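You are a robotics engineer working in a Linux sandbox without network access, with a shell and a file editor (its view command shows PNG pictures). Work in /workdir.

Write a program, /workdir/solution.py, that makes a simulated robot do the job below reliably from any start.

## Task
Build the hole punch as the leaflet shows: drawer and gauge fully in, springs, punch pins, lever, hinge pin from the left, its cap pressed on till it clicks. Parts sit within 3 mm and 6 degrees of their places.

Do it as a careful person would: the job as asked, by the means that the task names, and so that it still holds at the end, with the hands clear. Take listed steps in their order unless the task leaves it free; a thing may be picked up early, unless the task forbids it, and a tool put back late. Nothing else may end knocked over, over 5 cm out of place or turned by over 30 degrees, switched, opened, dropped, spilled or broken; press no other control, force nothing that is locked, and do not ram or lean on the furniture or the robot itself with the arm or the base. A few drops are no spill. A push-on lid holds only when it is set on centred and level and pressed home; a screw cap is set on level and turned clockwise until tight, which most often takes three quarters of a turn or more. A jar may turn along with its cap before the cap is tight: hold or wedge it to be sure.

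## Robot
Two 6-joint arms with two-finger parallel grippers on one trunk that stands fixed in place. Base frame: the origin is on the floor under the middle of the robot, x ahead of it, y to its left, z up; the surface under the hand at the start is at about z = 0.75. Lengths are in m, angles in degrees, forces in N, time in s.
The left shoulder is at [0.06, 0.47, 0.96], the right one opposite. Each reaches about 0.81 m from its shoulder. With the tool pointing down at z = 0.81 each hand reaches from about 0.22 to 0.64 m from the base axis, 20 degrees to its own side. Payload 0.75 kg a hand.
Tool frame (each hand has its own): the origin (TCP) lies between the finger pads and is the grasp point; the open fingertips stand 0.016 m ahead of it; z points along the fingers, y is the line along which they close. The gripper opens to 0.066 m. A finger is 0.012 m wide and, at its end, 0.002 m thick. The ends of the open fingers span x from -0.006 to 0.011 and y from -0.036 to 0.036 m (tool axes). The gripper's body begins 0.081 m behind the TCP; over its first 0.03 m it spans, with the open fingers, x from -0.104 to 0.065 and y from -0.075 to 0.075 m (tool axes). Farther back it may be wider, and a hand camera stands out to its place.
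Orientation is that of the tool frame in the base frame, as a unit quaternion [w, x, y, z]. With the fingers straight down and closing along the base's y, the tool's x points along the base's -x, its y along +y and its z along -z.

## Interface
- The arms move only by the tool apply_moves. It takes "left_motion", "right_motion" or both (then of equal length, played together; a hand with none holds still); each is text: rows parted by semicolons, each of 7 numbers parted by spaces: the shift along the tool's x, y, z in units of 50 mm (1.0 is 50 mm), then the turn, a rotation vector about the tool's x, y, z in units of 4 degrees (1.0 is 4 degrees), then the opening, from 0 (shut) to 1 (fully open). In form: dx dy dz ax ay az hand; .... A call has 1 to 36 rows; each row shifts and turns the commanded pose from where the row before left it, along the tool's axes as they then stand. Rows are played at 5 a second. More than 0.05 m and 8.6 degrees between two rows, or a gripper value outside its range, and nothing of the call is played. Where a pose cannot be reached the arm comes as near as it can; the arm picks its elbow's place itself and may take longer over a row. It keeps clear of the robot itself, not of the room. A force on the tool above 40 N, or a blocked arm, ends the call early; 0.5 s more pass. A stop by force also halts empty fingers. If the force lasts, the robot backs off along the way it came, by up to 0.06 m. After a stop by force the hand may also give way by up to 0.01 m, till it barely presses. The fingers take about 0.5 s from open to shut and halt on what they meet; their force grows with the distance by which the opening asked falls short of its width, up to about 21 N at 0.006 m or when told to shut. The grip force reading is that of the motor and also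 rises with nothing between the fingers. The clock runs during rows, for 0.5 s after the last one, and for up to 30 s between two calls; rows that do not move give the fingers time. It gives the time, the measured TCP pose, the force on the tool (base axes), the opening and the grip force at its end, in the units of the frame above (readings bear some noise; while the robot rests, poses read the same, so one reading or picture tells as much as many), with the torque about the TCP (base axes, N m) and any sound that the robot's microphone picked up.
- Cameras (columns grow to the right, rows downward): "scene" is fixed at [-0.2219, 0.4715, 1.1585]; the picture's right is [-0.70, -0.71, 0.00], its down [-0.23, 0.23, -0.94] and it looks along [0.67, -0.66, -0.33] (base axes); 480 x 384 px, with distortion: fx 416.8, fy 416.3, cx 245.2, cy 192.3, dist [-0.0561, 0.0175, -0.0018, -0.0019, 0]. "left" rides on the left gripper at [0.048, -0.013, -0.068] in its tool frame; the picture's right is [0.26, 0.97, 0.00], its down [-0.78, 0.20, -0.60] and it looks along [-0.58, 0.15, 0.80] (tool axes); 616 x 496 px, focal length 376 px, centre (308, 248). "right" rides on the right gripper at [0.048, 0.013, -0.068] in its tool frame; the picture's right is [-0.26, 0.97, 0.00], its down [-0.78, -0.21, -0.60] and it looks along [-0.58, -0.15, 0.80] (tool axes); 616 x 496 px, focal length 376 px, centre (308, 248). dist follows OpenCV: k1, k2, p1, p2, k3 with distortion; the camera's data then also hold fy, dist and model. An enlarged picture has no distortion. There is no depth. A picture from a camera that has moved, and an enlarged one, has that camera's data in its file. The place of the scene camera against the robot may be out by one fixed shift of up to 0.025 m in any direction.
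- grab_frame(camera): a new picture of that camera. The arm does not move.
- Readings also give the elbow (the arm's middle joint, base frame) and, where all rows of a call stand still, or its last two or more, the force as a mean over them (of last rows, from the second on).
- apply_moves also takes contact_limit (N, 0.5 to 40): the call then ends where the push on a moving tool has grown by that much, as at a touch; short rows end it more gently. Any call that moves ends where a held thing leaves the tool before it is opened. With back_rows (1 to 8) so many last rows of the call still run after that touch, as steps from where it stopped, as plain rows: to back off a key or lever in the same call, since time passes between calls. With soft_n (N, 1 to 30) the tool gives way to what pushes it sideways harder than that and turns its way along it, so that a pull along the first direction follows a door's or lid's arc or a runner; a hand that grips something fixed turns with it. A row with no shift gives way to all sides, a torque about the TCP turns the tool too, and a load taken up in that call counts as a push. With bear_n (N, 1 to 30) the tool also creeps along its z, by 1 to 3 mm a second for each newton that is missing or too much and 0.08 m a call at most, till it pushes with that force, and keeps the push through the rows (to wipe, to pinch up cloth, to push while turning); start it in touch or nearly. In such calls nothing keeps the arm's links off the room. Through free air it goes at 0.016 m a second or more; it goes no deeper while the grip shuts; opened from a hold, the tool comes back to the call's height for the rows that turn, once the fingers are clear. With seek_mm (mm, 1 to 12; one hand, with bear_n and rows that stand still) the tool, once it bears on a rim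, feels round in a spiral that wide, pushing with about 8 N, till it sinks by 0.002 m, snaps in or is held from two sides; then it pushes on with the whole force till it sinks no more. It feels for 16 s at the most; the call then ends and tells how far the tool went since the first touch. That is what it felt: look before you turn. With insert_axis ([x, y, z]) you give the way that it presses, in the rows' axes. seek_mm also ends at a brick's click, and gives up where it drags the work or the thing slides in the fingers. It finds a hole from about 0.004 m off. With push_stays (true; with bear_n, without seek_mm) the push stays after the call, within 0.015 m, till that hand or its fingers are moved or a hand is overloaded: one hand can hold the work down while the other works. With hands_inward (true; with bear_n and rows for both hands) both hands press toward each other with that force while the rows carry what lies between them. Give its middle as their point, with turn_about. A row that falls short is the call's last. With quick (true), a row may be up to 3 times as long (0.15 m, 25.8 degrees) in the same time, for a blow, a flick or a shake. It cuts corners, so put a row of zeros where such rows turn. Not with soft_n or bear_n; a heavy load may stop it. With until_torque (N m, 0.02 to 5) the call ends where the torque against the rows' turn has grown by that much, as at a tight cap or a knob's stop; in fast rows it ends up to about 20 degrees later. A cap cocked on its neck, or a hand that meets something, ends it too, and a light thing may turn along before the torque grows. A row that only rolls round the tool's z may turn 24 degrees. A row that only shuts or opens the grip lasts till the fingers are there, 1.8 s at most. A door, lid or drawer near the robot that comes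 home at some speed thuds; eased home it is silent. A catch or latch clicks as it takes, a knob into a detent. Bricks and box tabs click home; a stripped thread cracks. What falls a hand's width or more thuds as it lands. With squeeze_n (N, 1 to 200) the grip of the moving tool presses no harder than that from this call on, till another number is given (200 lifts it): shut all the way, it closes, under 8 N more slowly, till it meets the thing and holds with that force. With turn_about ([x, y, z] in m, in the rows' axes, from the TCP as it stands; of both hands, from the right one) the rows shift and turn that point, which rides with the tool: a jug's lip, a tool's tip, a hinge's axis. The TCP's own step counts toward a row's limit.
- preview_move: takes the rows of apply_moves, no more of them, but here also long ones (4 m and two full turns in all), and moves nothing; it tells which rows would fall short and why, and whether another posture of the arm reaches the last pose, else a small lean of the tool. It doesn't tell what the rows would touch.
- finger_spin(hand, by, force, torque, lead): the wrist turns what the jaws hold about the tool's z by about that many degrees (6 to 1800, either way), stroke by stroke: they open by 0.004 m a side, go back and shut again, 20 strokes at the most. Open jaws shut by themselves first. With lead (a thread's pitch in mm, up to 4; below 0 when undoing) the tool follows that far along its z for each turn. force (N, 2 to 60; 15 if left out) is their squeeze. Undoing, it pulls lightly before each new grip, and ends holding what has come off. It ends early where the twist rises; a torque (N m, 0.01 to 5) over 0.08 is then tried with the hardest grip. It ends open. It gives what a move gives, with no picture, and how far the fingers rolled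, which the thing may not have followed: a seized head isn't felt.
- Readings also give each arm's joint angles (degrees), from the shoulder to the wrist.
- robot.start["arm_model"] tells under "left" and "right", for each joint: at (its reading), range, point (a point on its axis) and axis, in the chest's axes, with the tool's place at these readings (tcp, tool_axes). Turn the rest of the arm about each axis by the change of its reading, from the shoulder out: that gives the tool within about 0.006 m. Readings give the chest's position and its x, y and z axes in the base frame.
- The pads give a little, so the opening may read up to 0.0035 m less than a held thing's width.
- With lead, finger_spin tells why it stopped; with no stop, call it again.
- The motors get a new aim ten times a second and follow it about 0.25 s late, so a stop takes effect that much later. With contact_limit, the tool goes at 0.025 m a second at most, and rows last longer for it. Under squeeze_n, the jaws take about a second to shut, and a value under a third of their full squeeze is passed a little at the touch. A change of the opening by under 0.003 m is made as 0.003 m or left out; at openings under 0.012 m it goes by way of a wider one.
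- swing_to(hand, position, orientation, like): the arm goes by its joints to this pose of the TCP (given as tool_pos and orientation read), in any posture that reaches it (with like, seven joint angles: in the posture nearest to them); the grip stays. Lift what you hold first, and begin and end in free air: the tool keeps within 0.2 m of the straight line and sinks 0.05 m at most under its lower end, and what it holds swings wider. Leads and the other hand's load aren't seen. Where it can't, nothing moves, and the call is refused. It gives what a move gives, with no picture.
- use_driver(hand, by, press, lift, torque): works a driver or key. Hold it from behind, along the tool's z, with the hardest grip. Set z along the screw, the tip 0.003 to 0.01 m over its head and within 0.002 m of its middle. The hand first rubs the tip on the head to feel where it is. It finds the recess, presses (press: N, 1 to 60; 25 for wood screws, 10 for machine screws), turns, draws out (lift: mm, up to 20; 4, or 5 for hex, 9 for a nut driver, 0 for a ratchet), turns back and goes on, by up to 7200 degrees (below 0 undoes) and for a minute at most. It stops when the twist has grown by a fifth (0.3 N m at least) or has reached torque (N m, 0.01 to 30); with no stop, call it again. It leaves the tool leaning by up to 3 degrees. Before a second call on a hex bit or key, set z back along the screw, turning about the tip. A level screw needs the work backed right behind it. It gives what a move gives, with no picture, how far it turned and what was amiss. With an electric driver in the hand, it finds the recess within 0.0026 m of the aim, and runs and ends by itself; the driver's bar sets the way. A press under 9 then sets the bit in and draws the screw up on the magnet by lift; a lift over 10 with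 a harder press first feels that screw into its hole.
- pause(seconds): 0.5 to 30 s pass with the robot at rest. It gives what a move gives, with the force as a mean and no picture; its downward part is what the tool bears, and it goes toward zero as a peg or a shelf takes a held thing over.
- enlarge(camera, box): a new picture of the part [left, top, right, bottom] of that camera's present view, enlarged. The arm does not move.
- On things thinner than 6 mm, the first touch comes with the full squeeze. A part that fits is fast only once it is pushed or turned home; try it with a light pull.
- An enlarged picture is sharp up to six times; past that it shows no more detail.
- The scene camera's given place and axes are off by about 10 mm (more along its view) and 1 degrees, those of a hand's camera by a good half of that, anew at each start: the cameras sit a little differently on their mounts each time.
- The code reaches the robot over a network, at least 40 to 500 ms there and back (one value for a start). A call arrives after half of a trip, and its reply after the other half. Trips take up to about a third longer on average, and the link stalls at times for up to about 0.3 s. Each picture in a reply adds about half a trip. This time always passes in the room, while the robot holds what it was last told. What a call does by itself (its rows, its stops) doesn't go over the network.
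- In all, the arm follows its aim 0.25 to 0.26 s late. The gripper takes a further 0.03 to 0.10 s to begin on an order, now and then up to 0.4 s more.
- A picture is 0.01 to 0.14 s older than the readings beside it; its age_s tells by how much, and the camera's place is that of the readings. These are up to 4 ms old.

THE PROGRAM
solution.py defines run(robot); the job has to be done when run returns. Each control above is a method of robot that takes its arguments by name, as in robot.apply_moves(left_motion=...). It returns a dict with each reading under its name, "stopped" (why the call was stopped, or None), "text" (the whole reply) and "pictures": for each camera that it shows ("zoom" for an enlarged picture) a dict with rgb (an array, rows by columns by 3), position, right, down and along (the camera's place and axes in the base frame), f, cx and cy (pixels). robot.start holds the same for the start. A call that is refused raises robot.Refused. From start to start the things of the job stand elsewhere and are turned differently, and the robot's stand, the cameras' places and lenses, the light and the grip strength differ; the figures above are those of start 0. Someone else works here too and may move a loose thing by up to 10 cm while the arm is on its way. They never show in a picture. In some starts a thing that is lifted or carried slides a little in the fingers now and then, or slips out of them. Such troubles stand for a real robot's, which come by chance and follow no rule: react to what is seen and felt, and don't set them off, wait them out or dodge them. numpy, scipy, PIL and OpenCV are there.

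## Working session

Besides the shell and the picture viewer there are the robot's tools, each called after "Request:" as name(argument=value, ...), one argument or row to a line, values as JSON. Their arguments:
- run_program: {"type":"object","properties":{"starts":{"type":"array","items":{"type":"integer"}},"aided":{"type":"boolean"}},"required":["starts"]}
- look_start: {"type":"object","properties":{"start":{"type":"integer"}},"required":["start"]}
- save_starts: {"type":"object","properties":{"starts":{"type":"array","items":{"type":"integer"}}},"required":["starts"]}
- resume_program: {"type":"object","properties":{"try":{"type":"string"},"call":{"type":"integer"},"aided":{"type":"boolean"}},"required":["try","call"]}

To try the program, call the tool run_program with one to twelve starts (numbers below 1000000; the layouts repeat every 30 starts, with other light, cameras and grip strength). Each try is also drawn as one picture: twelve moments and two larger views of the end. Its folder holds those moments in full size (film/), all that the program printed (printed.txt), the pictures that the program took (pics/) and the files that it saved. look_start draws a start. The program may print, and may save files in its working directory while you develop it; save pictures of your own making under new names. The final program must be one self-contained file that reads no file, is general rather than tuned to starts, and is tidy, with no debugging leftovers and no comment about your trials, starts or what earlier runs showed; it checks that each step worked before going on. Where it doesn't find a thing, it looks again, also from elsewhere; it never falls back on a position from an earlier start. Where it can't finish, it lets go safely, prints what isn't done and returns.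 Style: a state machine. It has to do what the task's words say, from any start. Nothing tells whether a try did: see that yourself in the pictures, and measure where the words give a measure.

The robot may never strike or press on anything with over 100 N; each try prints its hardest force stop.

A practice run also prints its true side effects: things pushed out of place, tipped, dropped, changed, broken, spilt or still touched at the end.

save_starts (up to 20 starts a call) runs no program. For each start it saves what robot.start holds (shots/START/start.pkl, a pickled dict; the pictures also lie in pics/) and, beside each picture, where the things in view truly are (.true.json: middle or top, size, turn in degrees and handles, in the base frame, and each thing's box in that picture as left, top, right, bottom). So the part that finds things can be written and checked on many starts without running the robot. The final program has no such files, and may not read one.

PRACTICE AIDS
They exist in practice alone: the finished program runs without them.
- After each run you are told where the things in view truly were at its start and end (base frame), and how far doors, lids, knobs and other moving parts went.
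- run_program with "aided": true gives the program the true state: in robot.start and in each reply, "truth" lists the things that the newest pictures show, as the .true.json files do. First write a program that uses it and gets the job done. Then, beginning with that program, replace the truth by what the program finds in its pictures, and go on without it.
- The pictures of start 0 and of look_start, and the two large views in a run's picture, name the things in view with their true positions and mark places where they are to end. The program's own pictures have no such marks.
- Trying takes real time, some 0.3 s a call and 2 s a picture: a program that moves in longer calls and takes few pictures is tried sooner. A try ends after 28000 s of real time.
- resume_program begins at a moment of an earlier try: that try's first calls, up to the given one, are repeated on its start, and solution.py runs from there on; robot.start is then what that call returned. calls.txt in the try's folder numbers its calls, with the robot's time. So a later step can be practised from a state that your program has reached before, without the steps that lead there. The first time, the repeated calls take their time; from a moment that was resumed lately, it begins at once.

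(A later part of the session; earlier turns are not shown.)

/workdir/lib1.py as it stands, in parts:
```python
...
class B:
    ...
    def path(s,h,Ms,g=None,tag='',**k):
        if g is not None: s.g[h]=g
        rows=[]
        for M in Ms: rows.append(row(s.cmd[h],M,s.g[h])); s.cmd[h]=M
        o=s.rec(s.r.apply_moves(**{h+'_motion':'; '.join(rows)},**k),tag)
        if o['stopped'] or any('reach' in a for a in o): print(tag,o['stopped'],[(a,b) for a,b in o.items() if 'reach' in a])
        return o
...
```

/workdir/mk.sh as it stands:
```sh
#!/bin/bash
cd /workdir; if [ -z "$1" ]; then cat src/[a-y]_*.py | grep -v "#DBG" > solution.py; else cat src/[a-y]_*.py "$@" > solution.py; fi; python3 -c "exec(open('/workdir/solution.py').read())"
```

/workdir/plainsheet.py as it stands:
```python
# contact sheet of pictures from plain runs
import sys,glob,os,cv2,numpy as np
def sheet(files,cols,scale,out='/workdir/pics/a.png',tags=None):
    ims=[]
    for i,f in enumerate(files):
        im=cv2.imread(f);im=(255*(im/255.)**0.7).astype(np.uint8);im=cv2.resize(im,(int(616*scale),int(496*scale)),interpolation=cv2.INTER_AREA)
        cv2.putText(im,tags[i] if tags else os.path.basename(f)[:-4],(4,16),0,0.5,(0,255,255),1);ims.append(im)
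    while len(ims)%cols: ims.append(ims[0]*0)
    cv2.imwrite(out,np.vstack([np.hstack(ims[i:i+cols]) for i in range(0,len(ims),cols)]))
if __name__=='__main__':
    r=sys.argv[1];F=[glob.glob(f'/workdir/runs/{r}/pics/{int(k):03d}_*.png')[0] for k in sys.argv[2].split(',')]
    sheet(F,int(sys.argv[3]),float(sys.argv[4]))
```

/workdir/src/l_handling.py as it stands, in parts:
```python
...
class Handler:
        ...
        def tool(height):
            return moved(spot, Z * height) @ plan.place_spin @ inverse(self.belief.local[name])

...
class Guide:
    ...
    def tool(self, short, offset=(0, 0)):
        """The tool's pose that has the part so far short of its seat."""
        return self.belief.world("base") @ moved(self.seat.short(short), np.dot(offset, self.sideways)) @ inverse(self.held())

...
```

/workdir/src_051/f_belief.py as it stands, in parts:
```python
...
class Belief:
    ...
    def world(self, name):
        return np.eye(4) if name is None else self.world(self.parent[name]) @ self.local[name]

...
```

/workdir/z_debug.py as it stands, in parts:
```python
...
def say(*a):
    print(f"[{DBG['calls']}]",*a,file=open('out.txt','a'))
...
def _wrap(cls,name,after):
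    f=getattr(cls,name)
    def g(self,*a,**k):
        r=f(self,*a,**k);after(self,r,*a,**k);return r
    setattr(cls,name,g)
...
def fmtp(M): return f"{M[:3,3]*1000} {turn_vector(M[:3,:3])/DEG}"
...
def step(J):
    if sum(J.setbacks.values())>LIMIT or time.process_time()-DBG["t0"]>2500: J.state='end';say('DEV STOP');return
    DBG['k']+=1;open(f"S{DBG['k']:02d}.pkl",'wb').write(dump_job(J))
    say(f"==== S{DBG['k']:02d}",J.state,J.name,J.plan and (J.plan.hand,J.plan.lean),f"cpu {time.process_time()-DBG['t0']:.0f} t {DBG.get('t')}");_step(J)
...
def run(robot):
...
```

View /workdir/pics/a.png

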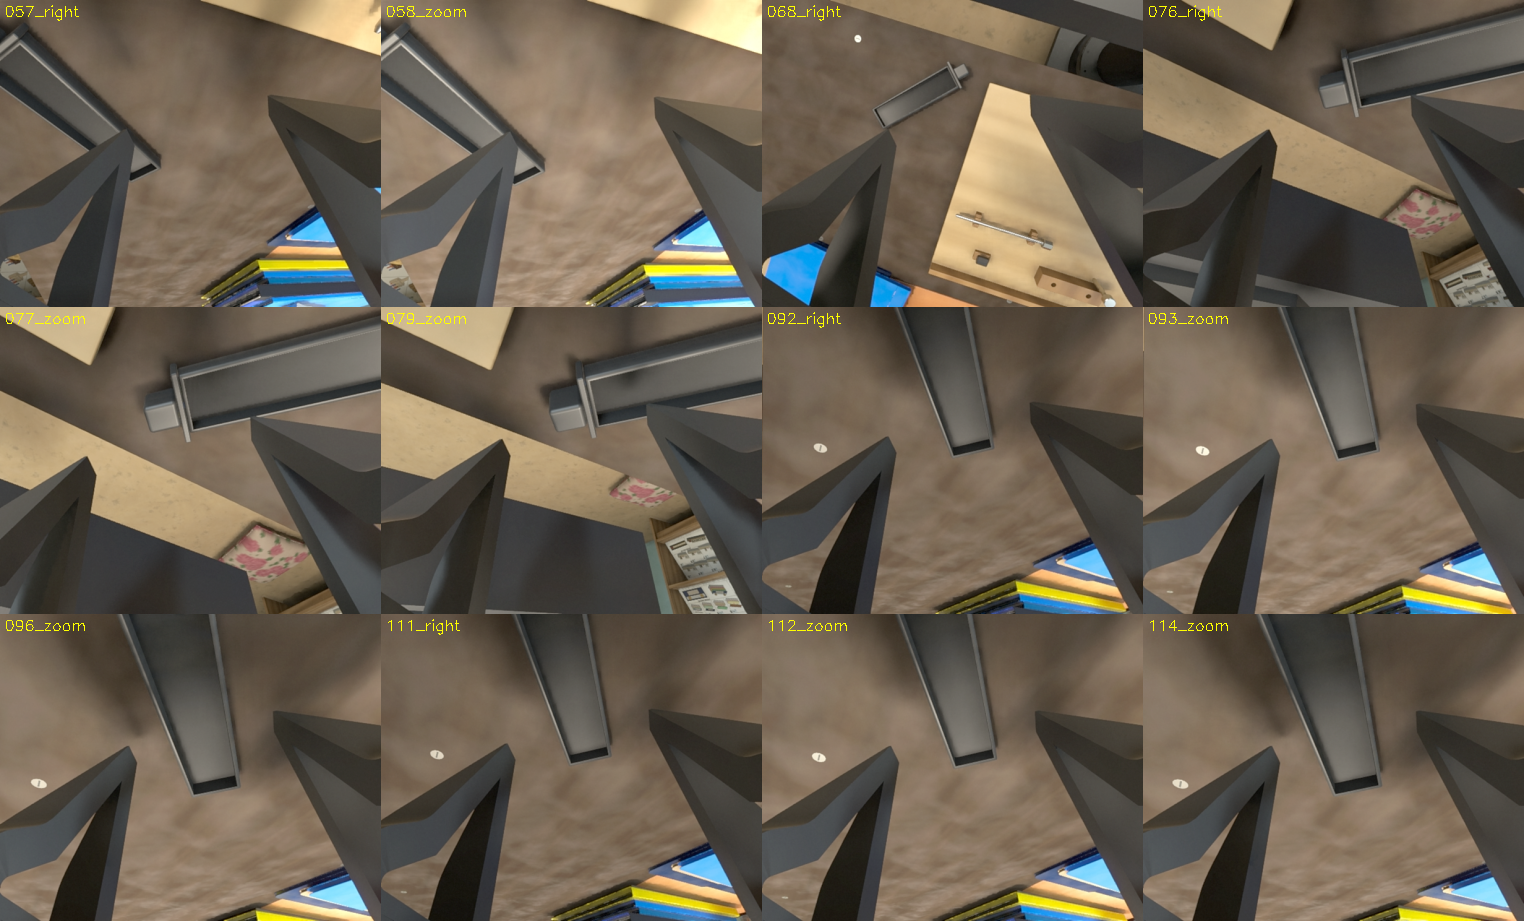

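```bash
cd /workdir; cat > lastz.py <<'EOF'
import sys,glob,os
from plainsheet import sheet
F=[];T=[]
for s in sys.argv[2].split(','):
    z=sorted(glob.glob(f'/workdir/runs/{sys.argv[1]}_start{s}/pics/*_zoom.png'),key=lambda f:int(os.path.basename(f).split('_')[0]))[-int(sys.argv[3]):]
    F+=z;T+=[s+' '+os.path.basename(f)[:3] for f in z]
sheet(F,int(sys.argv[3]),float(sys.argv[4]),tags=T)
EOF
python3 lastz.py 051 4021,4027,4028,4034 5 0.55; cat src/g_arm.py; cat res.sh
```

```text
# ---------------------------------------------------------------- moving the arms

FULL_GAP = 0.066
CAMERA_PLACES = {"left": (0.048, -0.013, -0.068), "right": (0.048, 0.013, -0.068)}
STIFFNESS = np.array([70, 230, 200, 10, 50, 10])


def pose_from(position, quaternion):
    return pose(position, Rotation.from_quat(np.roll(quaternion, -1)).as_matrix())


def camera_pose(picture):
    return pose(picture["position"], Rotation.from_matrix(np.c_[picture["right"], picture["down"], picture["along"]]).as_matrix())


class Arm:
    """One arm's readings, and the aim that its rows have built up."""

    def __init__(self, start, hand):
        self.hand = hand
        self.shoulder = pose(np.add(start["chest position"], start["arm_model"][hand]["point"][1]))
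        self.misread, self.drag = np.zeros(3), np.ones(6)
        self.read(start)
        self.aim, self.opening = self.joints, self.gap
        self.mount = pose(CAMERA_PLACES[hand], self.told[:3, :3].T @ camera_pose(start["pictures"][hand])[:3, :3])

    def read(self, reply):
        self.told = pose_from(reply[f"{self.hand}_tool_pos"], reply[f"{self.hand}_orientation"])
        self.joints = backward(inverse(self.shoulder) @ moved(self.told, self.misread))
        self.gap, self.force = reply[f"{self.hand}_finger_gap"], np.array(reply[f"{self.hand}_force"])

    def read_camera(self, picture):
        """A picture tells the pose more finely than the readings, which are brought into line with it."""
        tool = camera_pose(picture) @ inverse(self.mount)
        self.joints = backward(inverse(self.shoulder) @ tool)
        self.misread += 0.4 * np.clip(tool[:3, 3] - self.told[:3, 3] - self.misread, -MM, MM)

    def lead(self, joints):
        sag, friction = sag_and_friction(joints)
        return sag, friction * self.drag

    def resting_aim(self, joints=None):
        joints = self.joints if joints is None else joints
        return joints + self.lead(joints)[0]

    def sliding_aims(self, path):
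        """Aims that carry the joints along a path against weight and friction."""
        padded = np.vstack([self.joints, self.joints, path, path[-1]])
        way = np.tanh((padded[3:] - padded[:-3]) / (0.04 * DEG))
        sag, friction = self.lead(path)
        aims = path + sag + friction * way
        return np.vstack([aims, aims[-1], aims[-1], aims[-1]]), way[-1]

    def learn(self, target, way):
        """Where a free move has ended tells where the robot's aim truly lies, and how strong the friction is."""
        short = target - self.joints
        self.aim = self.aim - 0.35 * short / max(1, np.abs(short).max() / (2 * DEG))
        sliding = np.clip(short, -0.3 * DEG, 0.3 * DEG) * (np.abs(way) > 0.9)
        self.drag = np.clip(self.drag + 0.05 * sliding * way / self.lead(target)[1], 0.6, 1.7)

    def rows(self, aims, openings):
        tools, rows = forward(np.vstack([self.aim, aims])), []
        for before, after, opening in zip(tools, tools[1:], openings):
            step = difference(before, after)
            numbers = np.r_[step[:3] / 0.05, step[3:] / (4 * DEG), np.clip(opening / FULL_GAP, 0, 1)]
            rows.append(" ".join(f"{number:.6f}" for number in numbers))
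        return ";".join(rows)


def timed(path, pace):
    """Spreads a path of joint angles over rows, easing in and out; pace is a share of the top speed."""
    legs = [np.linspace(a, b, int(np.abs(b - a).max() / (3 * DEG)) + 1, endpoint=False) for a, b in zip(path, path[1:])]
    path = np.vstack([*legs, path[-1]])
    tools = forward(path)
    steps = np.array([size_of(difference(a, b)) for a, b in zip(tools, tools[1:])])
    cost = np.maximum((steps / [42, 7]).max(1), np.abs(np.diff(path, axis=0)).max(1) / (9 * DEG)) / pace
    clock = np.r_[0, np.cumsum(cost + 1e-9)]
    count = int(np.ceil(clock[-1])) + 2
    speed = np.minimum(1, np.minimum(np.arange(count) + 1, count - np.arange(count)) / 3 + 0.17)
    times = np.cumsum(speed) / speed.sum() * clock[-1]
    return np.array([np.interp(times, clock, column) for column in path.T]).T


class Mover:
    """Sends rows to the robot and keeps the belief in step with the readings."""

    def __init__(self, robot, belief):
        self.robot, self.belief = robot, belief
        self.arms = {hand: Arm(robot.start, hand) for hand in HANDS}
        self.clicked = False

    def take(self, reply):
        for hand, arm in self.arms.items():
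            arm.read(reply)
            self.belief.read_joints(hand, arm.joints)
        return self.listen(reply)

    def listen(self, reply):
        sounds = " ".join(line for line in reply["text"].splitlines() if line.startswith("heard"))
        self.clicked = self.clicked or "snap" in sounds or "click" in sounds
        return reply

    def anchor(self, hand):
        """Sets the robot's aim outright to where the arm stands, so that the rows count from a known pose."""
        arm = self.arms[hand]
        arm.aim = arm.resting_aim()
        aim = arm.shoulder @ forward(arm.aim)
        try:
            self.take(self.robot.swing_to(hand=hand, position=aim[:3, 3].tolist(),
                                          orientation=np.roll(Rotation.from_matrix(aim[:3, :3]).as_quat(), 1).tolist()))
        except self.robot.Refused:
            pass

    def play(self, aims, openings=None):
        """Plays aims for one or both hands. Gives the reason if the robot stopped short."""
        count = max(len(a) for a in aims.values())
        openings = {hand: np.atleast_1d((openings or {}).get(hand, self.arms[hand].opening)) for hand in aims}
        for first in range(0, count, 36):
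            index = np.arange(first, min(count, first + 36))
            reason = self._send({hand: [np.take(it[hand], index, 0, mode="clip") for it in (aims, openings)] for hand in aims})
            if reason:
                for hand in aims:
                    self.anchor(hand)
                return reason
        return None

    def _send(self, motions):
        try:
            reply = self.robot.apply_moves(**{f"{hand}_motion": self.arms[hand].rows(*motion) for hand, motion in motions.items()})
        except self.robot.Refused as refusal:
            return f"refused: {refusal}"
        for hand, (aims, openings) in motions.items():
            self.arms[hand].aim, self.arms[hand].opening = aims[-1], openings[-1]
        return self.take(reply)["stopped"] or next((key for key in reply if "out of reach" in key), None)

    def follow(self, hand, path, pace=1.0, opening=None, free=True):
        """Moves along a path of joint angles and comes to rest at its end."""
        arm = self.arms[hand]
        path = timed(np.vstack([arm.joints, path]), pace)
        aims, way = arm.sliding_aims(path)
        reason = self.play({hand: np.vstack([aims, arm.resting_aim(path[-1])])}, None if opening is None else {hand: opening})
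        if free and not reason:
            arm.learn(path[-1], way)
        return reason

    def line_to(self, hand, tool, start=None):
        """Joint angles along the straight way to a pose of the tool."""
        start = self.belief.world(hand) if start is None else start
        step = difference(start, tool)
        count = int(max(size_of(step)) / 10) + 1
        return self.belief.joints_for(hand, np.array([stepped(start, step * (k + 1) / count) for k in range(count)]))

    def glide(self, hand, tool, pace=0.3, opening=None, free=True):
        return self.follow(hand, self.line_to(hand, tool), pace, opening, free)

    def settle(self, hand, tool, within, point=Grip.PINCH, pace=0.15):
        """Brings a point of the tool to its place within so many millimetres, as far as the readings tell."""
        for _ in range(3):
            shift, angle = size_of(difference(self.belief.world(hand) @ pose(point), tool @ pose(point)))
            reason = (shift > within or angle > within) and self.glide(hand, tool, pace)
            if reason:
                return reason
        return None

    def set_opening(self, hand, opening, rows=1):
        """Opens or shuts the fingers, over several rows for a gentle touch."""
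        arm = self.arms[hand]
        openings = np.linspace(min(arm.opening, arm.gap + 0.006), opening, rows + 1)[1:]
        return self.play({hand: [arm.aim] * (rows + 4)}, {hand: openings})


#!/bin/bash
# res.sh RUN K [extra files]: build a solution that resumes from state K of RUN
cd /workdir; r=$1; k=$2; shift 2; ./mk.sh z_debug.py "$@"
python3 - <<P
import base64,zlib
open('solution.py','a').write("\nRESUME=%r\n"%base64.b64encode(zlib.compress(open('runs/$r/S$k.pkl','rb').read())))
P
grep "==== S$k" runs/$r/out.txt
```

View /workdir/pics/a.png

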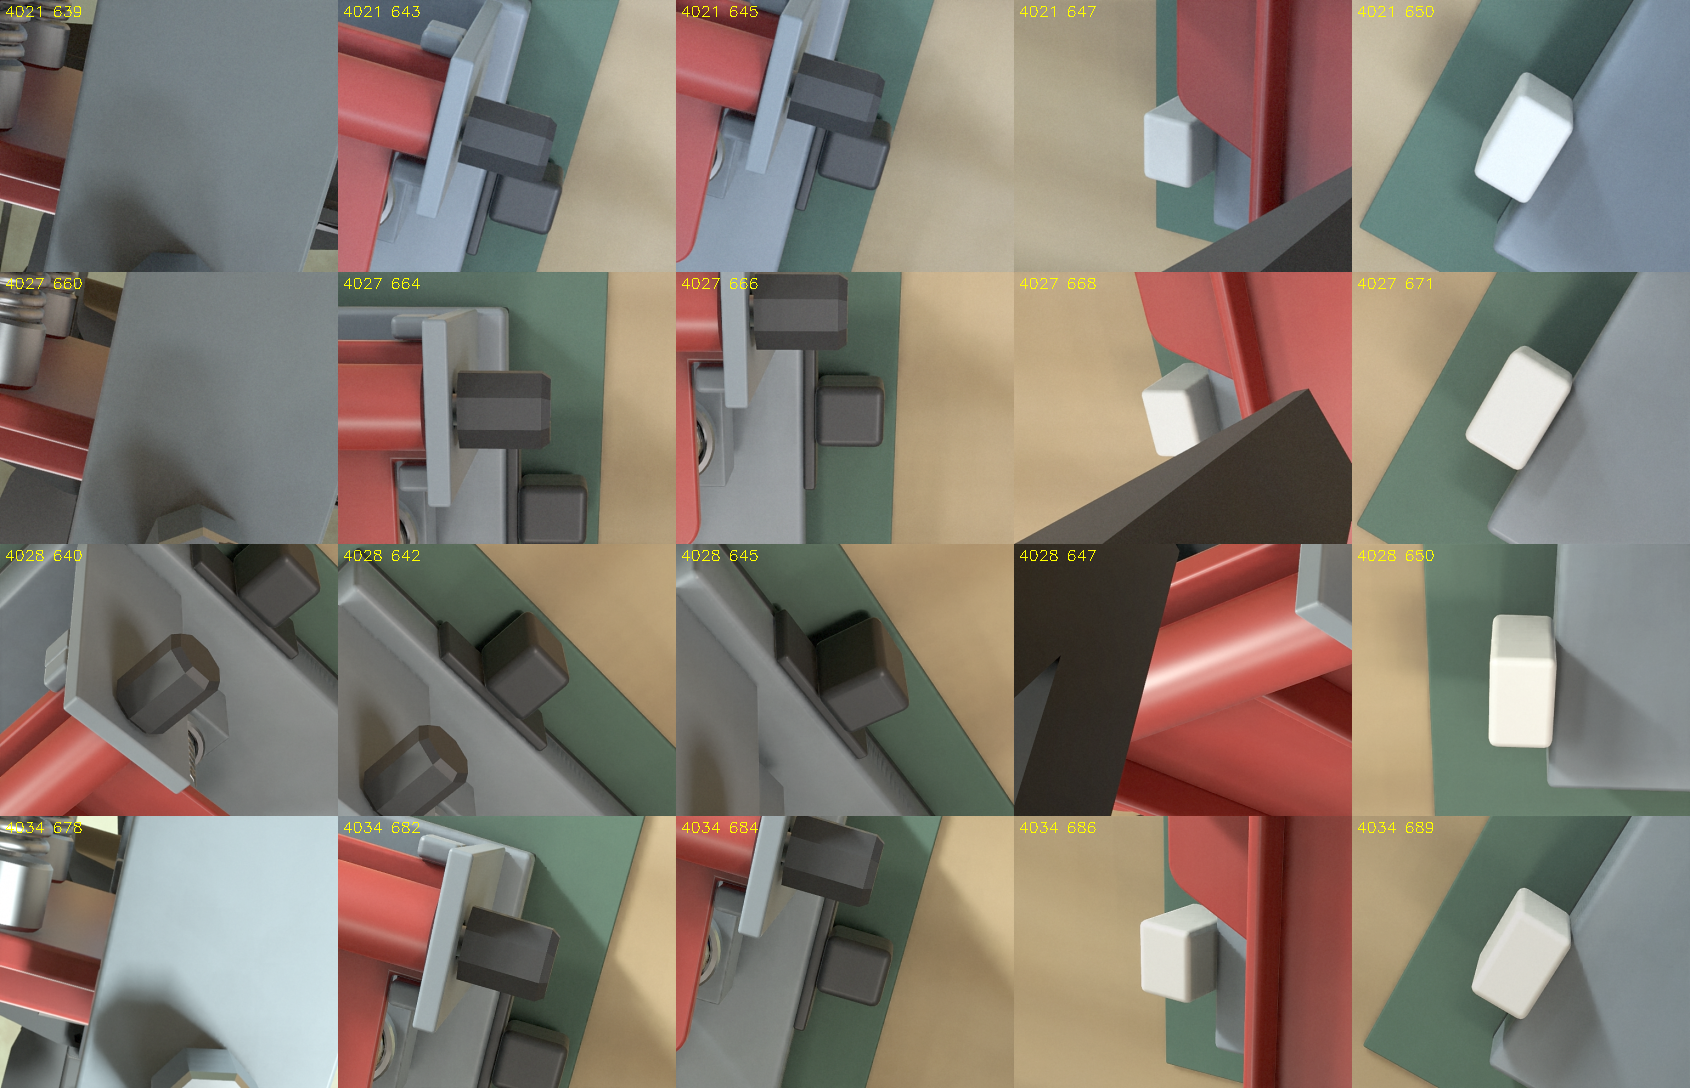

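```bash
cd /workdir; cp solution.py solution_051_plain.py; cat z_debug.py; cat src/k_plans.py; cat src/j_finder.py
```

```text
def yaw_of(d): return np.arctan2(d[1],d[0])/DEG
import pickle,time,os,copy,traceback,io,base64,zlib
np.set_printoptions(precision=2,suppress=True,linewidth=220)
U=np.r_[[1000]*3,[57.3]*3];DBG=dict(n=0,calls=0,t0=time.process_time(),k=0);RESUME=None;LIMIT=11
def say(*a):
    print(f"[{DBG['calls']}]",*a,file=open('out.txt','a'))
def track(M,r,*a,**k):
    for h in a[0]:
        A=M.arms[h];q=A.aim-sag_and_friction(A.joints)[0];T=forward(A.joints);d=difference(forward(q),T)
        print(DBG['calls'],h[0],len(a[0][h]),(A.joints/DEG).round().astype(int),'res',(A.joints-q)/DEG,'mm',(T[:3,3]-forward(q)[:3,3])*1000,'F',A.force,file=open('track.txt','a'))
def _wrap(cls,name,after):
    f=getattr(cls,name)
    def g(self,*a,**k):
        r=f(self,*a,**k);after(self,r,*a,**k);return r
    setattr(cls,name,g)
class _Counting:
    def __init__(s,r): s.r=r;s.start=r.start;s.Refused=r.Refused
    def __getattr__(s,n):
        def call(**k):
            try: o=getattr(s.r,n)(**k)
            except s.r.Refused as e: say('REFUSED',n,str(e)[:200]);raise
            DBG['calls']+=1;DBG['t']=o.get('time_s',DBG.get('t'))
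            if o.get('stopped'): say('STOPPED',o['stopped'])
            if n in('enlarge','grab_frame') and (DBG['calls']<8 or any(w in o['text'] for w in('heard','snap','click','thud'))): say('PICTEXT',o['text'][:300].replace('\n',' / '))
            for line in o['text'].split('\n') if n not in('enlarge','grab_frame') else []:
                if line.strip() and not line.startswith(('left_','right_','chest','time_s','left joints','right joints')): say('TEXT',line[:300])
            return o
        return call
def _looked(S,v,hand,*a,**k):
    DBG['n']+=1
    d=dict(jpg=cv2.imencode('.jpg',v.rgb[:,:,::-1],[1,96])[1],f=v.f,centre=v.centre,camera=v.camera,hand=hand,things={n:S.belief.world(n) for n in S.shapes},fits=list(v.fits),
           tools={h:(S.belief.world(h),S.arms[h].gap+0.002*(S.held_by(h) is not None)) for h in HANDS})
    pickle.dump(d,open(f"L{DBG['n']:03d}.pkl",'wb'))
    say(f"L{DBG['n']}",hand,f"z{v.f/376:.1f}",' '.join(f"{n or 'board'}:{f.support:.2f}/{f.count}{'' if f.taken else '!'}{f.note}" for n,f in v.fits.items() if f.count))
_wrap(Scene,'look',_looked);_wrap(Mover,'play',track)
_measure=Scene.measure
def measure(S,v,n):
    c=v.hand+' camera';r0=inverse(S.belief.world(c))@S.belief.world(n);f=_measure(S,v,n);r1=inverse(S.belief.world(c))@S.belief.world(n)
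    m=S.shapes[n].middle if n else apply(inverse(r0),[0,0,0.15]);f.note=f"({np.linalg.norm(apply(r1,m)-apply(r0,m))*1000:.1f},{size_of(difference(r0,r1))[1]:.1f}d)";return f
Scene.measure=measure
def fmtp(M): return f"{M[:3,3]*1000} {turn_vector(M[:3,:3])/DEG}"
_wrap(Finder,'find',lambda F,r,n,*a,**k:say('find',n,r and fmtp(F.belief.world(n)),'merit',getattr(F,'merit',0),f"cpu {time.process_time()-DBG['t0']:.0f}"))
_wrap(Scene,'find_fingers',lambda S,r,h:say('fingers',h,r,difference(S.arms[h].mount,S.belief.local[h+' camera'])*U))
_wrap(Scene,'find_board',lambda S,r,h:say('board',h,r))
_wrap(Planner,'stopover',lambda P,r,n,*a:say('stopover',n,r and (fmtp(r[0]),r[1].hand,r[1].lean)))
_wrap(Handler,'pick',lambda H,r,n,p:say('picked',n,p.hand,p.lean,'gap',round(H.scene.arms[p.hand].gap*1000,1),'slip',difference(inverse(p.hold),H.belief.local[n])*U))
_wrap(Router,'watch',lambda R,r,h,*a:say('watch',h,r,R.belief.world(h+' camera')[:3,3]*1000))
def _fit(tag):
    def f(F,r,*a,**k):
        al,si=F.error();ex=()
        if tag=='look':
            ex=('base',F.belief.world('base')[:2,3]*1000,round(yaw_of(F.belief.world('base')[:3,0]),1))
            if isinstance(F,Pushing): ex+=('play',difference(np.eye(4),F.belief.local[F.hand])*U)
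        say('  ',type(F).__name__[0],F.hand[0],tag,*((round(a[tag=='peck']*1000,1),) if tag!='look' else ()),f'short {al*1000:.1f} aside',np.round(si*1000,1),'rot',np.round(difference(F.tool(al),F.belief.world(F.hand))[3:]*57.3,1),'F',F.scene.arms[F.hand].force,*ex)
    return f
for n in('look','peck','go_on'): _wrap(Fitting,n,_fit(n))
_wrap(Guide,'slide_to',_fit('slide'));_wrap(Pushing,'look',_fit('look'))
_wrap(Pushing,'aims_toward',lambda F,r,f:say('   force',F.hand,f))
_wrap(Fitting,'feel_rim',lambda F,r:say('   rim done',np.round(F.error()[0]*1000,1),np.round(F.error()[1]*1000,1)))
_wrap(Scene,'prefers',lambda S,r,v,n,*a:say('prefers',n,r))
def _checked(J,r):
    s=SEATS[J.name];say('check',J.name,r,np.array(s.misfit(J.belief.local[J.name],s.mark))*[1000,1000,1],fmtp(inverse(s.pose)@J.belief.local[J.name]),'base',fmtp(J.belief.world('base')))
_wrap(Job,'check',_checked)
_wrap(Handler,'examine',lambda H,r,n:say('examine',n,r,np.array(SEATS[n].misfit(H.belief.local[n],SEATS[n].mark))*[1000,1000,1]))
_wrap(Pushing,'push_home',lambda F,r,b:say('pushed',F.name,F.hand,F.plan.lean,round(F.error()[0]*1000,1),'base',fmtp(F.belief.world('base'))))
_print=print
def print(*a,**k):
    if 'file' not in k: say('PRINT',*a)
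    _print(*a,**k)
def _statics():
    d={}
    for k,v in list(globals().items()):
        if isinstance(v,(type,Shape,Kind)) and not k.startswith('_'): d[k]=v
    for k,s in SEATS.items():
        d['seat',k]=s;d['shape',k]=s.kind.shape
        for i,g in enumerate(s.kind.grips+[s.push]):
            if g: d['grip',k,i]=g
    return d
def dump_job(job):
    ids={id(v):k for k,v in _statics().items()};ids[id(job.scene.robot)]='robot'
    for v in job.scene.lenses.values(): v.rgb=v.smooth=None;v.hands=[]
    class P(pickle.Pickler):
        def persistent_id(s,o): return ids.get(id(o))
    b=io.BytesIO();P(b).dump((job,{k:DBG[k] for k in('n','calls','k')}));return b.getvalue()
def load_job(data,robot):
    job=_load_job(data,robot);job.scene.__dict__.setdefault('lost_at',collections.defaultdict(list));job.__dict__.setdefault('relays',collections.Counter());return job
def _load_job(data,robot):
    d=_statics();d['robot']=robot
    class P(pickle.Unpickler):
        def persistent_load(s,k): return d[k]
    job,dbg=P(io.BytesIO(data)).load();DBG.update(dbg);return job
_step=Job.step
def step(J):
    if sum(J.setbacks.values())>LIMIT or time.process_time()-DBG["t0"]>2500: J.state='end';say('DEV STOP');return
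    DBG['k']+=1;open(f"S{DBG['k']:02d}.pkl",'wb').write(dump_job(J))
    say(f"==== S{DBG['k']:02d}",J.state,J.name,J.plan and (J.plan.hand,J.plan.lean),f"cpu {time.process_time()-DBG['t0']:.0f} t {DBG.get('t')}");_step(J)
Job.step=step
def run(robot):
    robot=_Counting(robot)
    try:
        J=load_job(zlib.decompress(base64.b64decode(RESUME)),robot) if RESUME else Job(robot)
        if RESUME:
            DBG['k']-=1
            if 'left_tool_pos' in robot.start:
                J.mover.take(robot.start)
                for A in J.mover.arms.values():
                    if A.gap>A.opening+0.004 and not J.scene.held_by(A.hand) or A.gap<A.opening-0.004: A.opening=A.gap
            for h in HANDS: J.mover.anchor(h)
        go(J)
    except Exception: say(traceback.format_exc());print(traceback.format_exc()[-300:])
def go(J): J.run();say('END',f"cpu {time.process_time()-DBG['t0']:.0f} t {DBG.get('t')}")
# ---------------------------------------------------------------- choosing hand and grip

HOVER, STAND_OFF = 0.04, 0.012
SQUARE, ASLANT, ROLLED = 0.05, 0.4, 0.6


class Plan:
    """Which hand takes a part, how it holds it, and how the part is spun about its axis at each end."""

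    def __init__(self, hand, grip, lean, cost):
        self.hand, self.grip, self.cost = hand, grip, cost
        self.lean = lean#DBG
        self.hold = grip.tool(lean)
        self.pick_spin = self.place_spin = self.opening = self.release = None


class Planner:
    """Weighs grips for reach and room, at the pick and at the goal."""

    def __init__(self, scene):
        self.scene, self.belief = scene, scene.belief

    def _options(self, plan, name, spins, poses, gaps, most_slant):
        """The cheapest spin, with the widest opening, at which the hand fits at all the part's poses.

        Where the fingers may close aslant the part is on the board, and they may graze that.
        """
        graze = Z * 2.8 * MM * (most_slant > SQUARE)
        tools = np.array([[place @ spin @ plan.hold for place in poses] for spin in spins])
        joints = self.belief.joints_for(plan.hand, tools)
        margin = joint_margin(joints).min(1)
        stretch = np.maximum(0, 60 - joints[..., 2].min(1) / DEG)
        costs = 60 / np.maximum(margin, 1) + np.abs(joints[..., 3]).max(1) / DEG / 30 + stretch ** 2 / 25
        slant = np.abs(tools[:, 0, 2, 1])
        usable = (margin > 4) & (tools[:, 0, 2, 2] < (-0.48 if plan.grip.width else -0.1)) & (slant < most_slant)
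        best = None
        for k in sorted(np.flatnonzero(usable), key=lambda k: costs[k] + 30 * slant[k]):
            if best is not None and costs[k] > best[0]:
                break
            for rank, gap in enumerate(gaps):
                room = min(self.scene.clearance(plan.hand, moved(tool, graze), gap, but=[name], within=0.008) for tool in tools[k])
                if room > 0.3 * MM:
                    cost = costs[k] + 30 * slant[k] + 3 * rank + (0.008 - room) / MM + 25 * (room < 1.5 * MM)
                    best = (cost, spins[k], gap) if best is None or cost < best[0] else best
                    break
        return best

    def plans(self, name, kind, source, goals, fitting):
        """All plans that take a part from a pose through the goal poses, the best first."""
        found, spins, lift = [], kind.spins(), [source, moved(source, Z * HOVER)]
        rolls = kind.rolls if not fitting and source[2, 2] < 0.5 < goals[0][2, 2] else []
        slant = SQUARE if fitting else ROLLED if rolls else ASLANT
        for hand, grip in itertools.product(HANDS, kind.grips):
            for rank, lean in enumerate(grip.leans if grip.for_fitting or not fitting else ()):
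                plan = Plan(hand, grip, lean, grip.cost + 2.5 * rank)
                pick = self._options(plan, name, spins, lift, grip.width + np.array([0.016, 0.009]), ASLANT)
                place = pick and self._options(plan, name, spins + rolls, goals, grip.width + np.array([0.008, 0.005]), slant)
                if place:
                    plan.cost += pick[0] + place[0]
                    (plan.pick_spin, plan.opening), (plan.place_spin, plan.release) = pick[1:], place[1:]
                    found.append(plan)
        return sorted(found, key=lambda plan: plan.cost)

    def to_seat(self, name, source):
        seat, base = SEATS[name], self.belief.world("base")
        goals = [base @ seat.short(distance) for distance in (seat.let_go, seat.mouths[0] + STAND_OFF)]
        return self.plans(name, seat.kind, source, goals, True)

    def to_push(self, name, hands):
        """The best plan for shut fingertips that follow a part into its seat."""
        seat, found = SEATS[name], []
        start = seat.misfit(self.belief.local[name], seat.push.point)[0] + STAND_OFF
        way = [self.belief.world("base") @ seat.short(distance) for distance in np.linspace(0, start, 5)]
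        for hand, (rank, lean) in itertools.product(hands, enumerate(seat.push.leans)):
            plan = Plan(hand, seat.push, lean, 4 * rank)
            place = self._options(plan, name, seat.kind.spins(), way, [0.0], SQUARE)
            if place:
                plan.cost, plan.place_spin = plan.cost + place[0], place[1]
                found.append(plan)
        return min(found, key=lambda plan: plan.cost, default=None)

    def free_spots(self, name, rest):
        """Poses in which a part can lie that way up on the board, well away from other things."""
        kind, things = SEATS[name].kind, self.scene.things([None, name])
        for yaw, x, y in itertools.product(range(0, 360, 30), (-0.1, -0.07, -0.03, 0.02), np.arange(-0.24, 0.25, 0.03)):
            spot = pose([x, y, 0], turn(Z * yaw * DEG)) @ rest
            corners = apply(spot, kind.shape.corners)
            on_board = corners[:, 0].min() > -0.115 and np.abs(corners[:, 1]).max() < 0.34
            on_mat = ((np.abs(corners[:, 0]) < 0.08) & (np.abs(corners[:, 1]) < 0.09)).any()
            if on_board and not on_mat and BOARD.gap_to(kind.shape, moved(spot, Z * 0.004), 0.004) > 0.002:
                room = min(shape.gap_to(kind.shape, inverse(place) @ spot) for shape, place in things)
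                if room > 0.015:
                    yield spot, room

    def _stopovers(self, name, rest):
        """Costs, spots and plans for laying a part down that way up, where it can be set upright and taken to its seat."""
        kind, source, choices, found = SEATS[name].kind, self.belief.world(name), [], []
        for spot, room in self.free_spots(name, rest):
            upright = spot @ inverse(rest) @ kind.rests[0]
            ease = max(joint_margin(self.belief.joints_for(hand, upright @ kind.grips[0].tool(20))) for hand in HANDS)
            if ease > 6:
                distance = np.linalg.norm(spot[:2, 3] - self.belief.world("stand")[:2, 3])
                choices.append((distance - room - min(ease, 25) / 500, [source, spot] + [upright] * (rest is not kind.rests[0])))
        for count, (_, stops) in enumerate(sorted(choices, key=lambda choice: choice[0])):
            if count > (60 if found else 400):
                break
            legs = (self.plans(name, kind, a, [b, moved(b, Z * HOVER)], False) for a, b in zip(stops, stops[1:]))
            legs = list(itertools.takewhile(bool, legs))
            last = len(legs) == len(stops) - 1 and self.to_seat(name, stops[-1])
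            if last:
                found.append((sum(plans[0].cost for plans in legs + [last]), stops[1], legs[0][0]))
        return found

    def stopover(self, name):
        """A free spot on the board that brings a part nearer to being fitted, and the plan to get it there."""
        kind, source = SEATS[name].kind, self.belief.world(name)
        for rest in kind.rests if self.plans(name, kind, source, [source], False) else []:
            found = self._stopovers(name, rest)
            if found:
                return min(found, key=lambda entry: entry[0])[1:]
        return None

    def resting_spot(self, name, plan):
        """A near spot where a held part can be laid down, and taken up again for its seat."""
        here, kind = self.belief.world(name), SEATS[name].kind
        spots = [spot for rest in kind.rests for spot in sorted((spot for spot, _ in self.free_spots(name, rest)),
                                                                key=lambda spot: sum(size_of(difference(here, spot))))]
        for choosy, spot in itertools.product((True, False), spots):
            gaps = plan.grip.width + np.array([0.008, 0.005])
            place = self._options(plan, name, kind.spins(), [spot, moved(spot, Z * HOVER)], gaps, ASLANT)
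            if place and (not choosy or self.to_seat(name, spot)):
                _, plan.place_spin, plan.release = place
                return spot
        raise Trouble(f"there is no room to lay the {name} down")


# ---------------------------------------------------------------- finding the parts

LEFT_SIDE, RIGHT_SIDE = ((-0.17, 0.15), (0.05, 0.42)), ((-0.17, 0.15), (-0.42, -0.02))
EVERYWHERE = ((-0.2, 0.15), (-0.53, 0.53))
HOLDERS = {LEVER: [at(98.7, 274.7, 19)], HINGE_PIN: [at(59.5, -209.6, 12.3, -90)], CAP: [at(115, -270, 12, 90)],
           PIN: [at(112, -125, 34.5), at(112, -175, 34.5)], SPRING: [at(105, 125), at(105, 175)]}


def around(point, reach):
    return tuple((c - reach, c + reach) for c in point[:2])


class Ground:
    """A map of the heights of the known things, on which a part can come to rest."""
    CELL, REACH = 0.002, 0.7

    def __init__(self, things, kind):
        self.kind, self.points = kind, kind.shape.feelers[::len(kind.shape.feelers) // 150 + 1]
        self.heights = np.full((round(2 * self.REACH / self.CELL),) * 2, TABLE.corners[:, 2].max())
        pieces = [apply(place, corners) for shape, place in things for corners in shape.pieces]
        for corners in sorted(pieces, key=lambda corners: corners[:, 2].max()):
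            cv2.fillConvexPoly(self.heights, cv2.convexHull(self.cells(corners)), corners[:, 2].max())

    def cells(self, points):
        return np.round((points[:, :2] + self.REACH) / self.CELL).astype(np.int32)

    def settle(self, place):
        """How the part sinks and tips when it is let down there; None on the bare board, or if it would topple."""
        centre, points = apply(place, self.kind.centre), apply(place, self.points)
        column, row = self.cells(points).T
        heights = self.heights[row, column]
        if np.abs(heights).max() < 1.5 * MM:
            return None
        planes = ConvexHull(np.vstack([np.c_[(points - centre)[:, :2], heights - points[:, 2]], -Z])).equations
        planes = planes[planes[:, 2] > 0.01]
        lifts = -planes[:, 3] / planes[:, 2]
        normal, lift = planes[lifts.argmin(), :3], lifts.min()
        if normal[2] < 0.75 or (normal[2] > 0.999 and abs(lift) < 1.5 * MM):
            return None
        return moved(turned_about(place, centre, turn_onto(Z, normal)), Z * lift)


def leaning(kind):
    """A pin can tip against something."""
    return [turned_about(kind.rests[0], np.zeros(3), turn(Y * tip * DEG)) for tip in (20, 35, 50, 65) if kind is PIN]


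def over_board(kind, place):
    """Which corners of a part are over the board."""
    corners = apply(place, kind.shape.corners)[:, :2]
    return ((corners > BOARD.corners.min(0)[:2]) & (corners < BOARD.corners.max(0)[:2])).all(1)


def lies_level(kind, place):
    """Whether a part stands square and wholly on the board."""
    return over_board(kind, place).all() and abs(place[2, :3]).max() > 0.999 and place[2, 3] < 0.04


class Finder:
    """Surveys the board from above and searches the pictures for parts."""

    def __init__(self, scene, router):
        self.scene, self.belief, self.router = scene, scene.belief, router

    def calibrate(self, hand):
        """Finds the fingers and the board with one hand's camera, from other places if need be."""
        side = 1 if hand == "left" else -1
        fingers = board = False
        for x, y, distance in ((0, 0, 0.33), (0, 0.07, 0.36), (-0.04, -0.05, 0.36), (0.05, 0.03, 0.3)):
            if self.router.view_from_above(hand, np.array([x, side * y, 0]), (0.2, -side * 0.35, -1), (distance, distance + 0.04)):
                fingers = fingers or self.scene.find_fingers(hand)
                board = fingers and self.scene.find_board(hand)
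            if board:
                return
        raise Trouble(f"the {hand} camera does not find the board")

    def survey(self, region, most=6, views=(), enough=0.06):
        """Takes pictures from above until each spot of the region has been seen about twice."""
        views = list(views)
        cells = np.array(list(itertools.product(*(np.arange(low, high, 0.02) for low, high in region), [0.03])))
        spots = np.array(list(itertools.product(*(np.arange(low - 0.06, high + 0.06, 0.05) for low, high in region), [0.175, 0.21])))
        axes = [facing(yaw, lean) for yaw in range(-180, 180, 30) for lean in (-25, -10, 5)]
        tools = np.array([pose(spot, rotation) for spot in spots[np.abs(spots[:, 1]) < 0.36] for rotation in axes])
        options = {}
        near = [hand for hand, there in zip(HANDS, (region[1][1] > 0.04, region[1][0] < -0.04)) if there]
        for hand in [hand for hand in self.scene.free_hands() if hand in near] or self.scene.free_hands():
            mine = tools[joint_margin(self.belief.joints_for(hand, tools)) > 10]
            options[hand] = mine, self.scene.shows(hand, mine @ self.belief.local[f"{hand} camera"], cells)
        for _ in range(most):
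            need = 0.2 ** sum((self.scene.shows(view.hand, view.camera[None], cells)[0] for view in views), np.zeros(len(cells)))
            if need.mean() < enough:
                break
            choices = []
            for hand, (mine, shown) in options.items():
                effort = np.abs(self.belief.joints_for(hand, mine) - self.scene.arms[hand].joints).sum(1)
                eyes = (mine @ self.belief.local[f"{hand} camera"])[:, :3, 3]
                novelty = np.min([np.linalg.norm(eyes - view.camera[:3, 3], axis=1) for view in views] + [np.full(len(eyes), 0.1)], 0)
                worth = shown @ need * (1 - 0.03 * effort) * (0.03 + novelty)
                choices += [(worth[k], hand, mine[k]) for k in np.argsort(-worth)[:40]]
            for _, hand, tool in sorted(choices, key=lambda choice: -choice[0]):
                if self.scene.clearance(hand, tool, FULL_GAP) > 0.025:
                    self.router.travel(hand, tool, FULL_GAP)
                    views.append(self.scene.look(hand))
                    break
        return views

    def _starts(self, kind, evidences, region):
        """Rough poses for a part, in rounds: in its holder, the usual way up on the board, any way up on anything."""
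        def sought(rests, settle=None):
            upright = [kind.axis is not None and abs(rest[2, :3] @ kind.axis) > 0.99 for rest in rests]
            rests = [place for rest, stands in zip(rests, upright)
                     for place in turned_round([rest], [0] if stands else range(0, 360, 4 if kind.long else 12))]
            starts = search(evidences, kind.shape, rests, region, (3 if kind.long else 1.5) * MM, settle)
            return starts + [start @ kind.end_for_end for start in starts[:3] if kind.end_for_end is not None]

        yield HOLDERS.get(kind, []), 1.5
        slack = 3 if kind.long else 1.5
        yield sought(kind.rests[:1]), slack
        if kind.grips:
            yield sought(kind.rests[1:] + leaning(kind)) + sought(kind.rests, Ground(self.scene.things(), kind).settle), slack

    def _candidates(self, kind, views, region):
        known = self.scene.things()
        for view in views:
            self.scene.screen(view, [])
        rough, exact = ([Evidence(view, known, slack) for view in views] for slack in (3 if kind.long else 2, 1))
        for starts, step in self._starts(kind, rough, region):
            found = []
            for start in starts:
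                doubt = lying_doubt(start, step, 4, *((0.7, 1.5) if lies_level(kind, start) else (3, 6)))
                fit = fit_shape([(view, kind.shape) for view in views], start, doubt)
                centre = apply(fit.pose, kind.centre)
                free = all(shape.distance(apply(inverse(place), [centre]))[0] > 1.5 * MM for shape, place in known[1:])
                fit.score = sum(evidence.backing(kind.shape, fit.pose) for evidence in exact)
                fit.score *= 1 if over_board(kind, fit.pose).any() else 0.5
                found += [fit] * int(free and fit.support > 0.5 and centre[0] < EVERYWHERE[0][1])
            yield found

    def find(self, name, kind, views, region, least):
        """Searches the views for one more part of a kind and enters it under that name."""
        def merit(fit):
            return fit.score - 0.15 * sum(np.linalg.norm(apply(fit.pose, kind.shape.middle) - spot) < 0.006 for spot in lost_at)

        best, lost_at = None, self.scene.lost_at[name]
        for found in self._candidates(kind, views, region):
            best = max(found + [best] * (best is not None), key=merit, default=None)
            if best is not None and merit(best) > (1.2 if lost_at and kind.long else 0.55):
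                break
        self.merit = best and merit(best)#DBG
        if best is None or merit(best) < least:
            return False
        place = kind.levelled(best.pose)
        self.scene.enter(name, kind.shape, place, lying_doubt(place, 2, 2, *((0.4, 0.8) if lies_level(kind, place) else (1.5, 3))))
        return True

    def find_again(self, name, kind):
        """Looks for a thing round where it was, then over the whole board."""
        near, views = [(around(spot, reach), 3) for spot in self.scene.lost_at[name][-1:] for reach in (0.13, 0.2)], []
        for region, most in near + [(LEFT_SIDE, 4), (RIGHT_SIDE, 4), (EVERYWHERE, 6)]:
            least = 0.25 if region is EVERYWHERE else 0.5
            region = tuple((max(a[0], b[0]), min(a[1], b[1])) for a, b in zip(region, EVERYWHERE))
            views = self.survey(region, most, views)
            if self.find(name, kind, views, region, least):
                return
        raise Trouble(f"the {name} is nowhere to be seen")

    def confirm_base(self):
        """Looks whether the base still stands where it is thought to, and searches for it if not."""
        scene, place = self.scene, self.belief.world("base")
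        self.belief.loosen("base", lying_doubt(place, 2, 1.5, 0.01, 0.01))
        for hand in scene.free_hands():
            if self.router.view_from_above(hand, place[:3, 3], distances=(0.3, 0.34, 0.38)):
                fits = scene.look(hand).fits
                self.router.park(hand)
                if fits["base"].support > 0.55:
                    return
        self._find_base(around(place[:3, 3], 0.13))

    def _find_base(self, region):
        """Searches for the base together with the parts that are on it."""
        scene, views = self.scene, self.survey(region, 3)
        members = {name: shape for name, shape in scene.shapes.items() if name and "base" in (name, self.belief.parent[name])}
        whole = Shape()
        for name, shape in members.items():
            whole.add(shape, inverse(self.belief.world("base")) @ self.belief.world(name))
            del scene.shapes[name]
        kind = Kind(whole.finish(1.0), (0, 0, 15), [], [])
        kind.rests = [np.eye(4)]
        found = self.find("base", kind, views, region, 0.3)
        scene.shapes.update(members)
        if not found:
            raise Trouble("the base is nowhere to be seen")
```

```bash
cd /workdir; cat > t_drawer.py <<'EOF'

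def go(J):
    while J.state != "end" and not (J.state == "insert" and J.name == "drawer"):
        J.step()
    J.state = "give_up"
    J.run()
def _g(M,r,h,tool,*a,**k):
    B=M.belief;say('  glide',h[0],'goal',tool[:3,3]*1000,'at',B.world(h)[:3,3]*1000,'told z',round(M.arms[h].told[2,3]*1000,1),'F',M.arms[h].force,r and r[:40],'drawer',fmtp(B.world('drawer')) if 'drawer' in B.local else '')
_wrap(Mover,'glide',_g)
EOF
./mk.sh z_debug.py t_drawer.py
```

```text
(no output)
```

Request:
run_program(
  starts=[4026],
)

```text
start 4026: the program ran to its end; ended at 172 s after 63 calls; force stops 0; side effects: none; picture: runs/052_start4026/film.png
truly, at the start (base frame, m): chip drawer middle [0.342, -0.466, 0.768], turned 121.0 degrees; paper gauge middle [0.293, 0.163, 0.773], turned -90.0 degrees; return spring middle [0.519, 0.039, 0.771], turned -169.0 degrees; punch pin middle [0.501, -0.177, 0.783], turned 103.0 degrees; return spring middle [0.48, 0.075, 0.771], turned -90.0 degrees; punch pin middle [0.47, -0.216, 0.783], turned 66.0 degrees; punch lever middle [0.429, 0.175, 0.779], turned -90.0 degrees; hinge pin middle [0.434, -0.366, 0.774], turned 0.0 degrees; pin cap middle [0.49, -0.378, 0.774], turned -157.0 degrees; punch base middle [0.375, -0.1, 0.806], turned -90.0 degrees; punch parts board middle [0.395, -0.1, 0.765], turned -90.0 degrees; punch leaflet middle [0.663, -0.131, 0.883], turned -85.0 degrees; index card middle [0.66, 0.27, 0.751], turned -87.0 degrees
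truly, at the end (base frame, m): chip drawer middle [0.348, -0.344, 0.771], turned 120.0 degrees; paper gauge middle [0.293, 0.163, 0.773], turned -90.0 degrees; return spring middle [0.519, 0.039, 0.771], turned -169.0 degrees; punch pin middle [0.501, -0.177, 0.783], turned 103.0 degrees; return spring middle [0.48, 0.075, 0.771], turned -90.0 degrees; punch pin middle [0.47, -0.216, 0.783], turned 66.0 degrees; punch lever middle [0.429, 0.175, 0.779], turned -90.0 degrees; hinge pin middle [0.434, -0.366, 0.774], turned 0.0 degrees; pin cap middle [0.49, -0.378, 0.774], turned -157.0 degrees; punch base middle [0.375, -0.1, 0.806], turned -90.0 degrees; punch parts board middle [0.395, -0.1, 0.765], turned -90.0 degrees
truly, parts that move: stationery drawer slides from 0 (shut) to 270 (open) mm: 0 at the start, 0 to 0 on the way, 0 at the end; white-clipped folder cover turns from 0 (shut) to 182 (open) degrees: -0 at the start, -0 to -0 on the way, -0 at the end; navy folder cover turns from 0 (shut) to 182 (open) degrees: -0 at the start, -0 to -0 on the way, -0 at the end; manila folder cover turns from 0 (shut) to 182 (open) degrees: -0 at the start, -0 to -0 on the way, -0 at the end
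Not done: drawer, gauge, left spring, right spring, left pin, right pin, lever, hinge pin, cap
```

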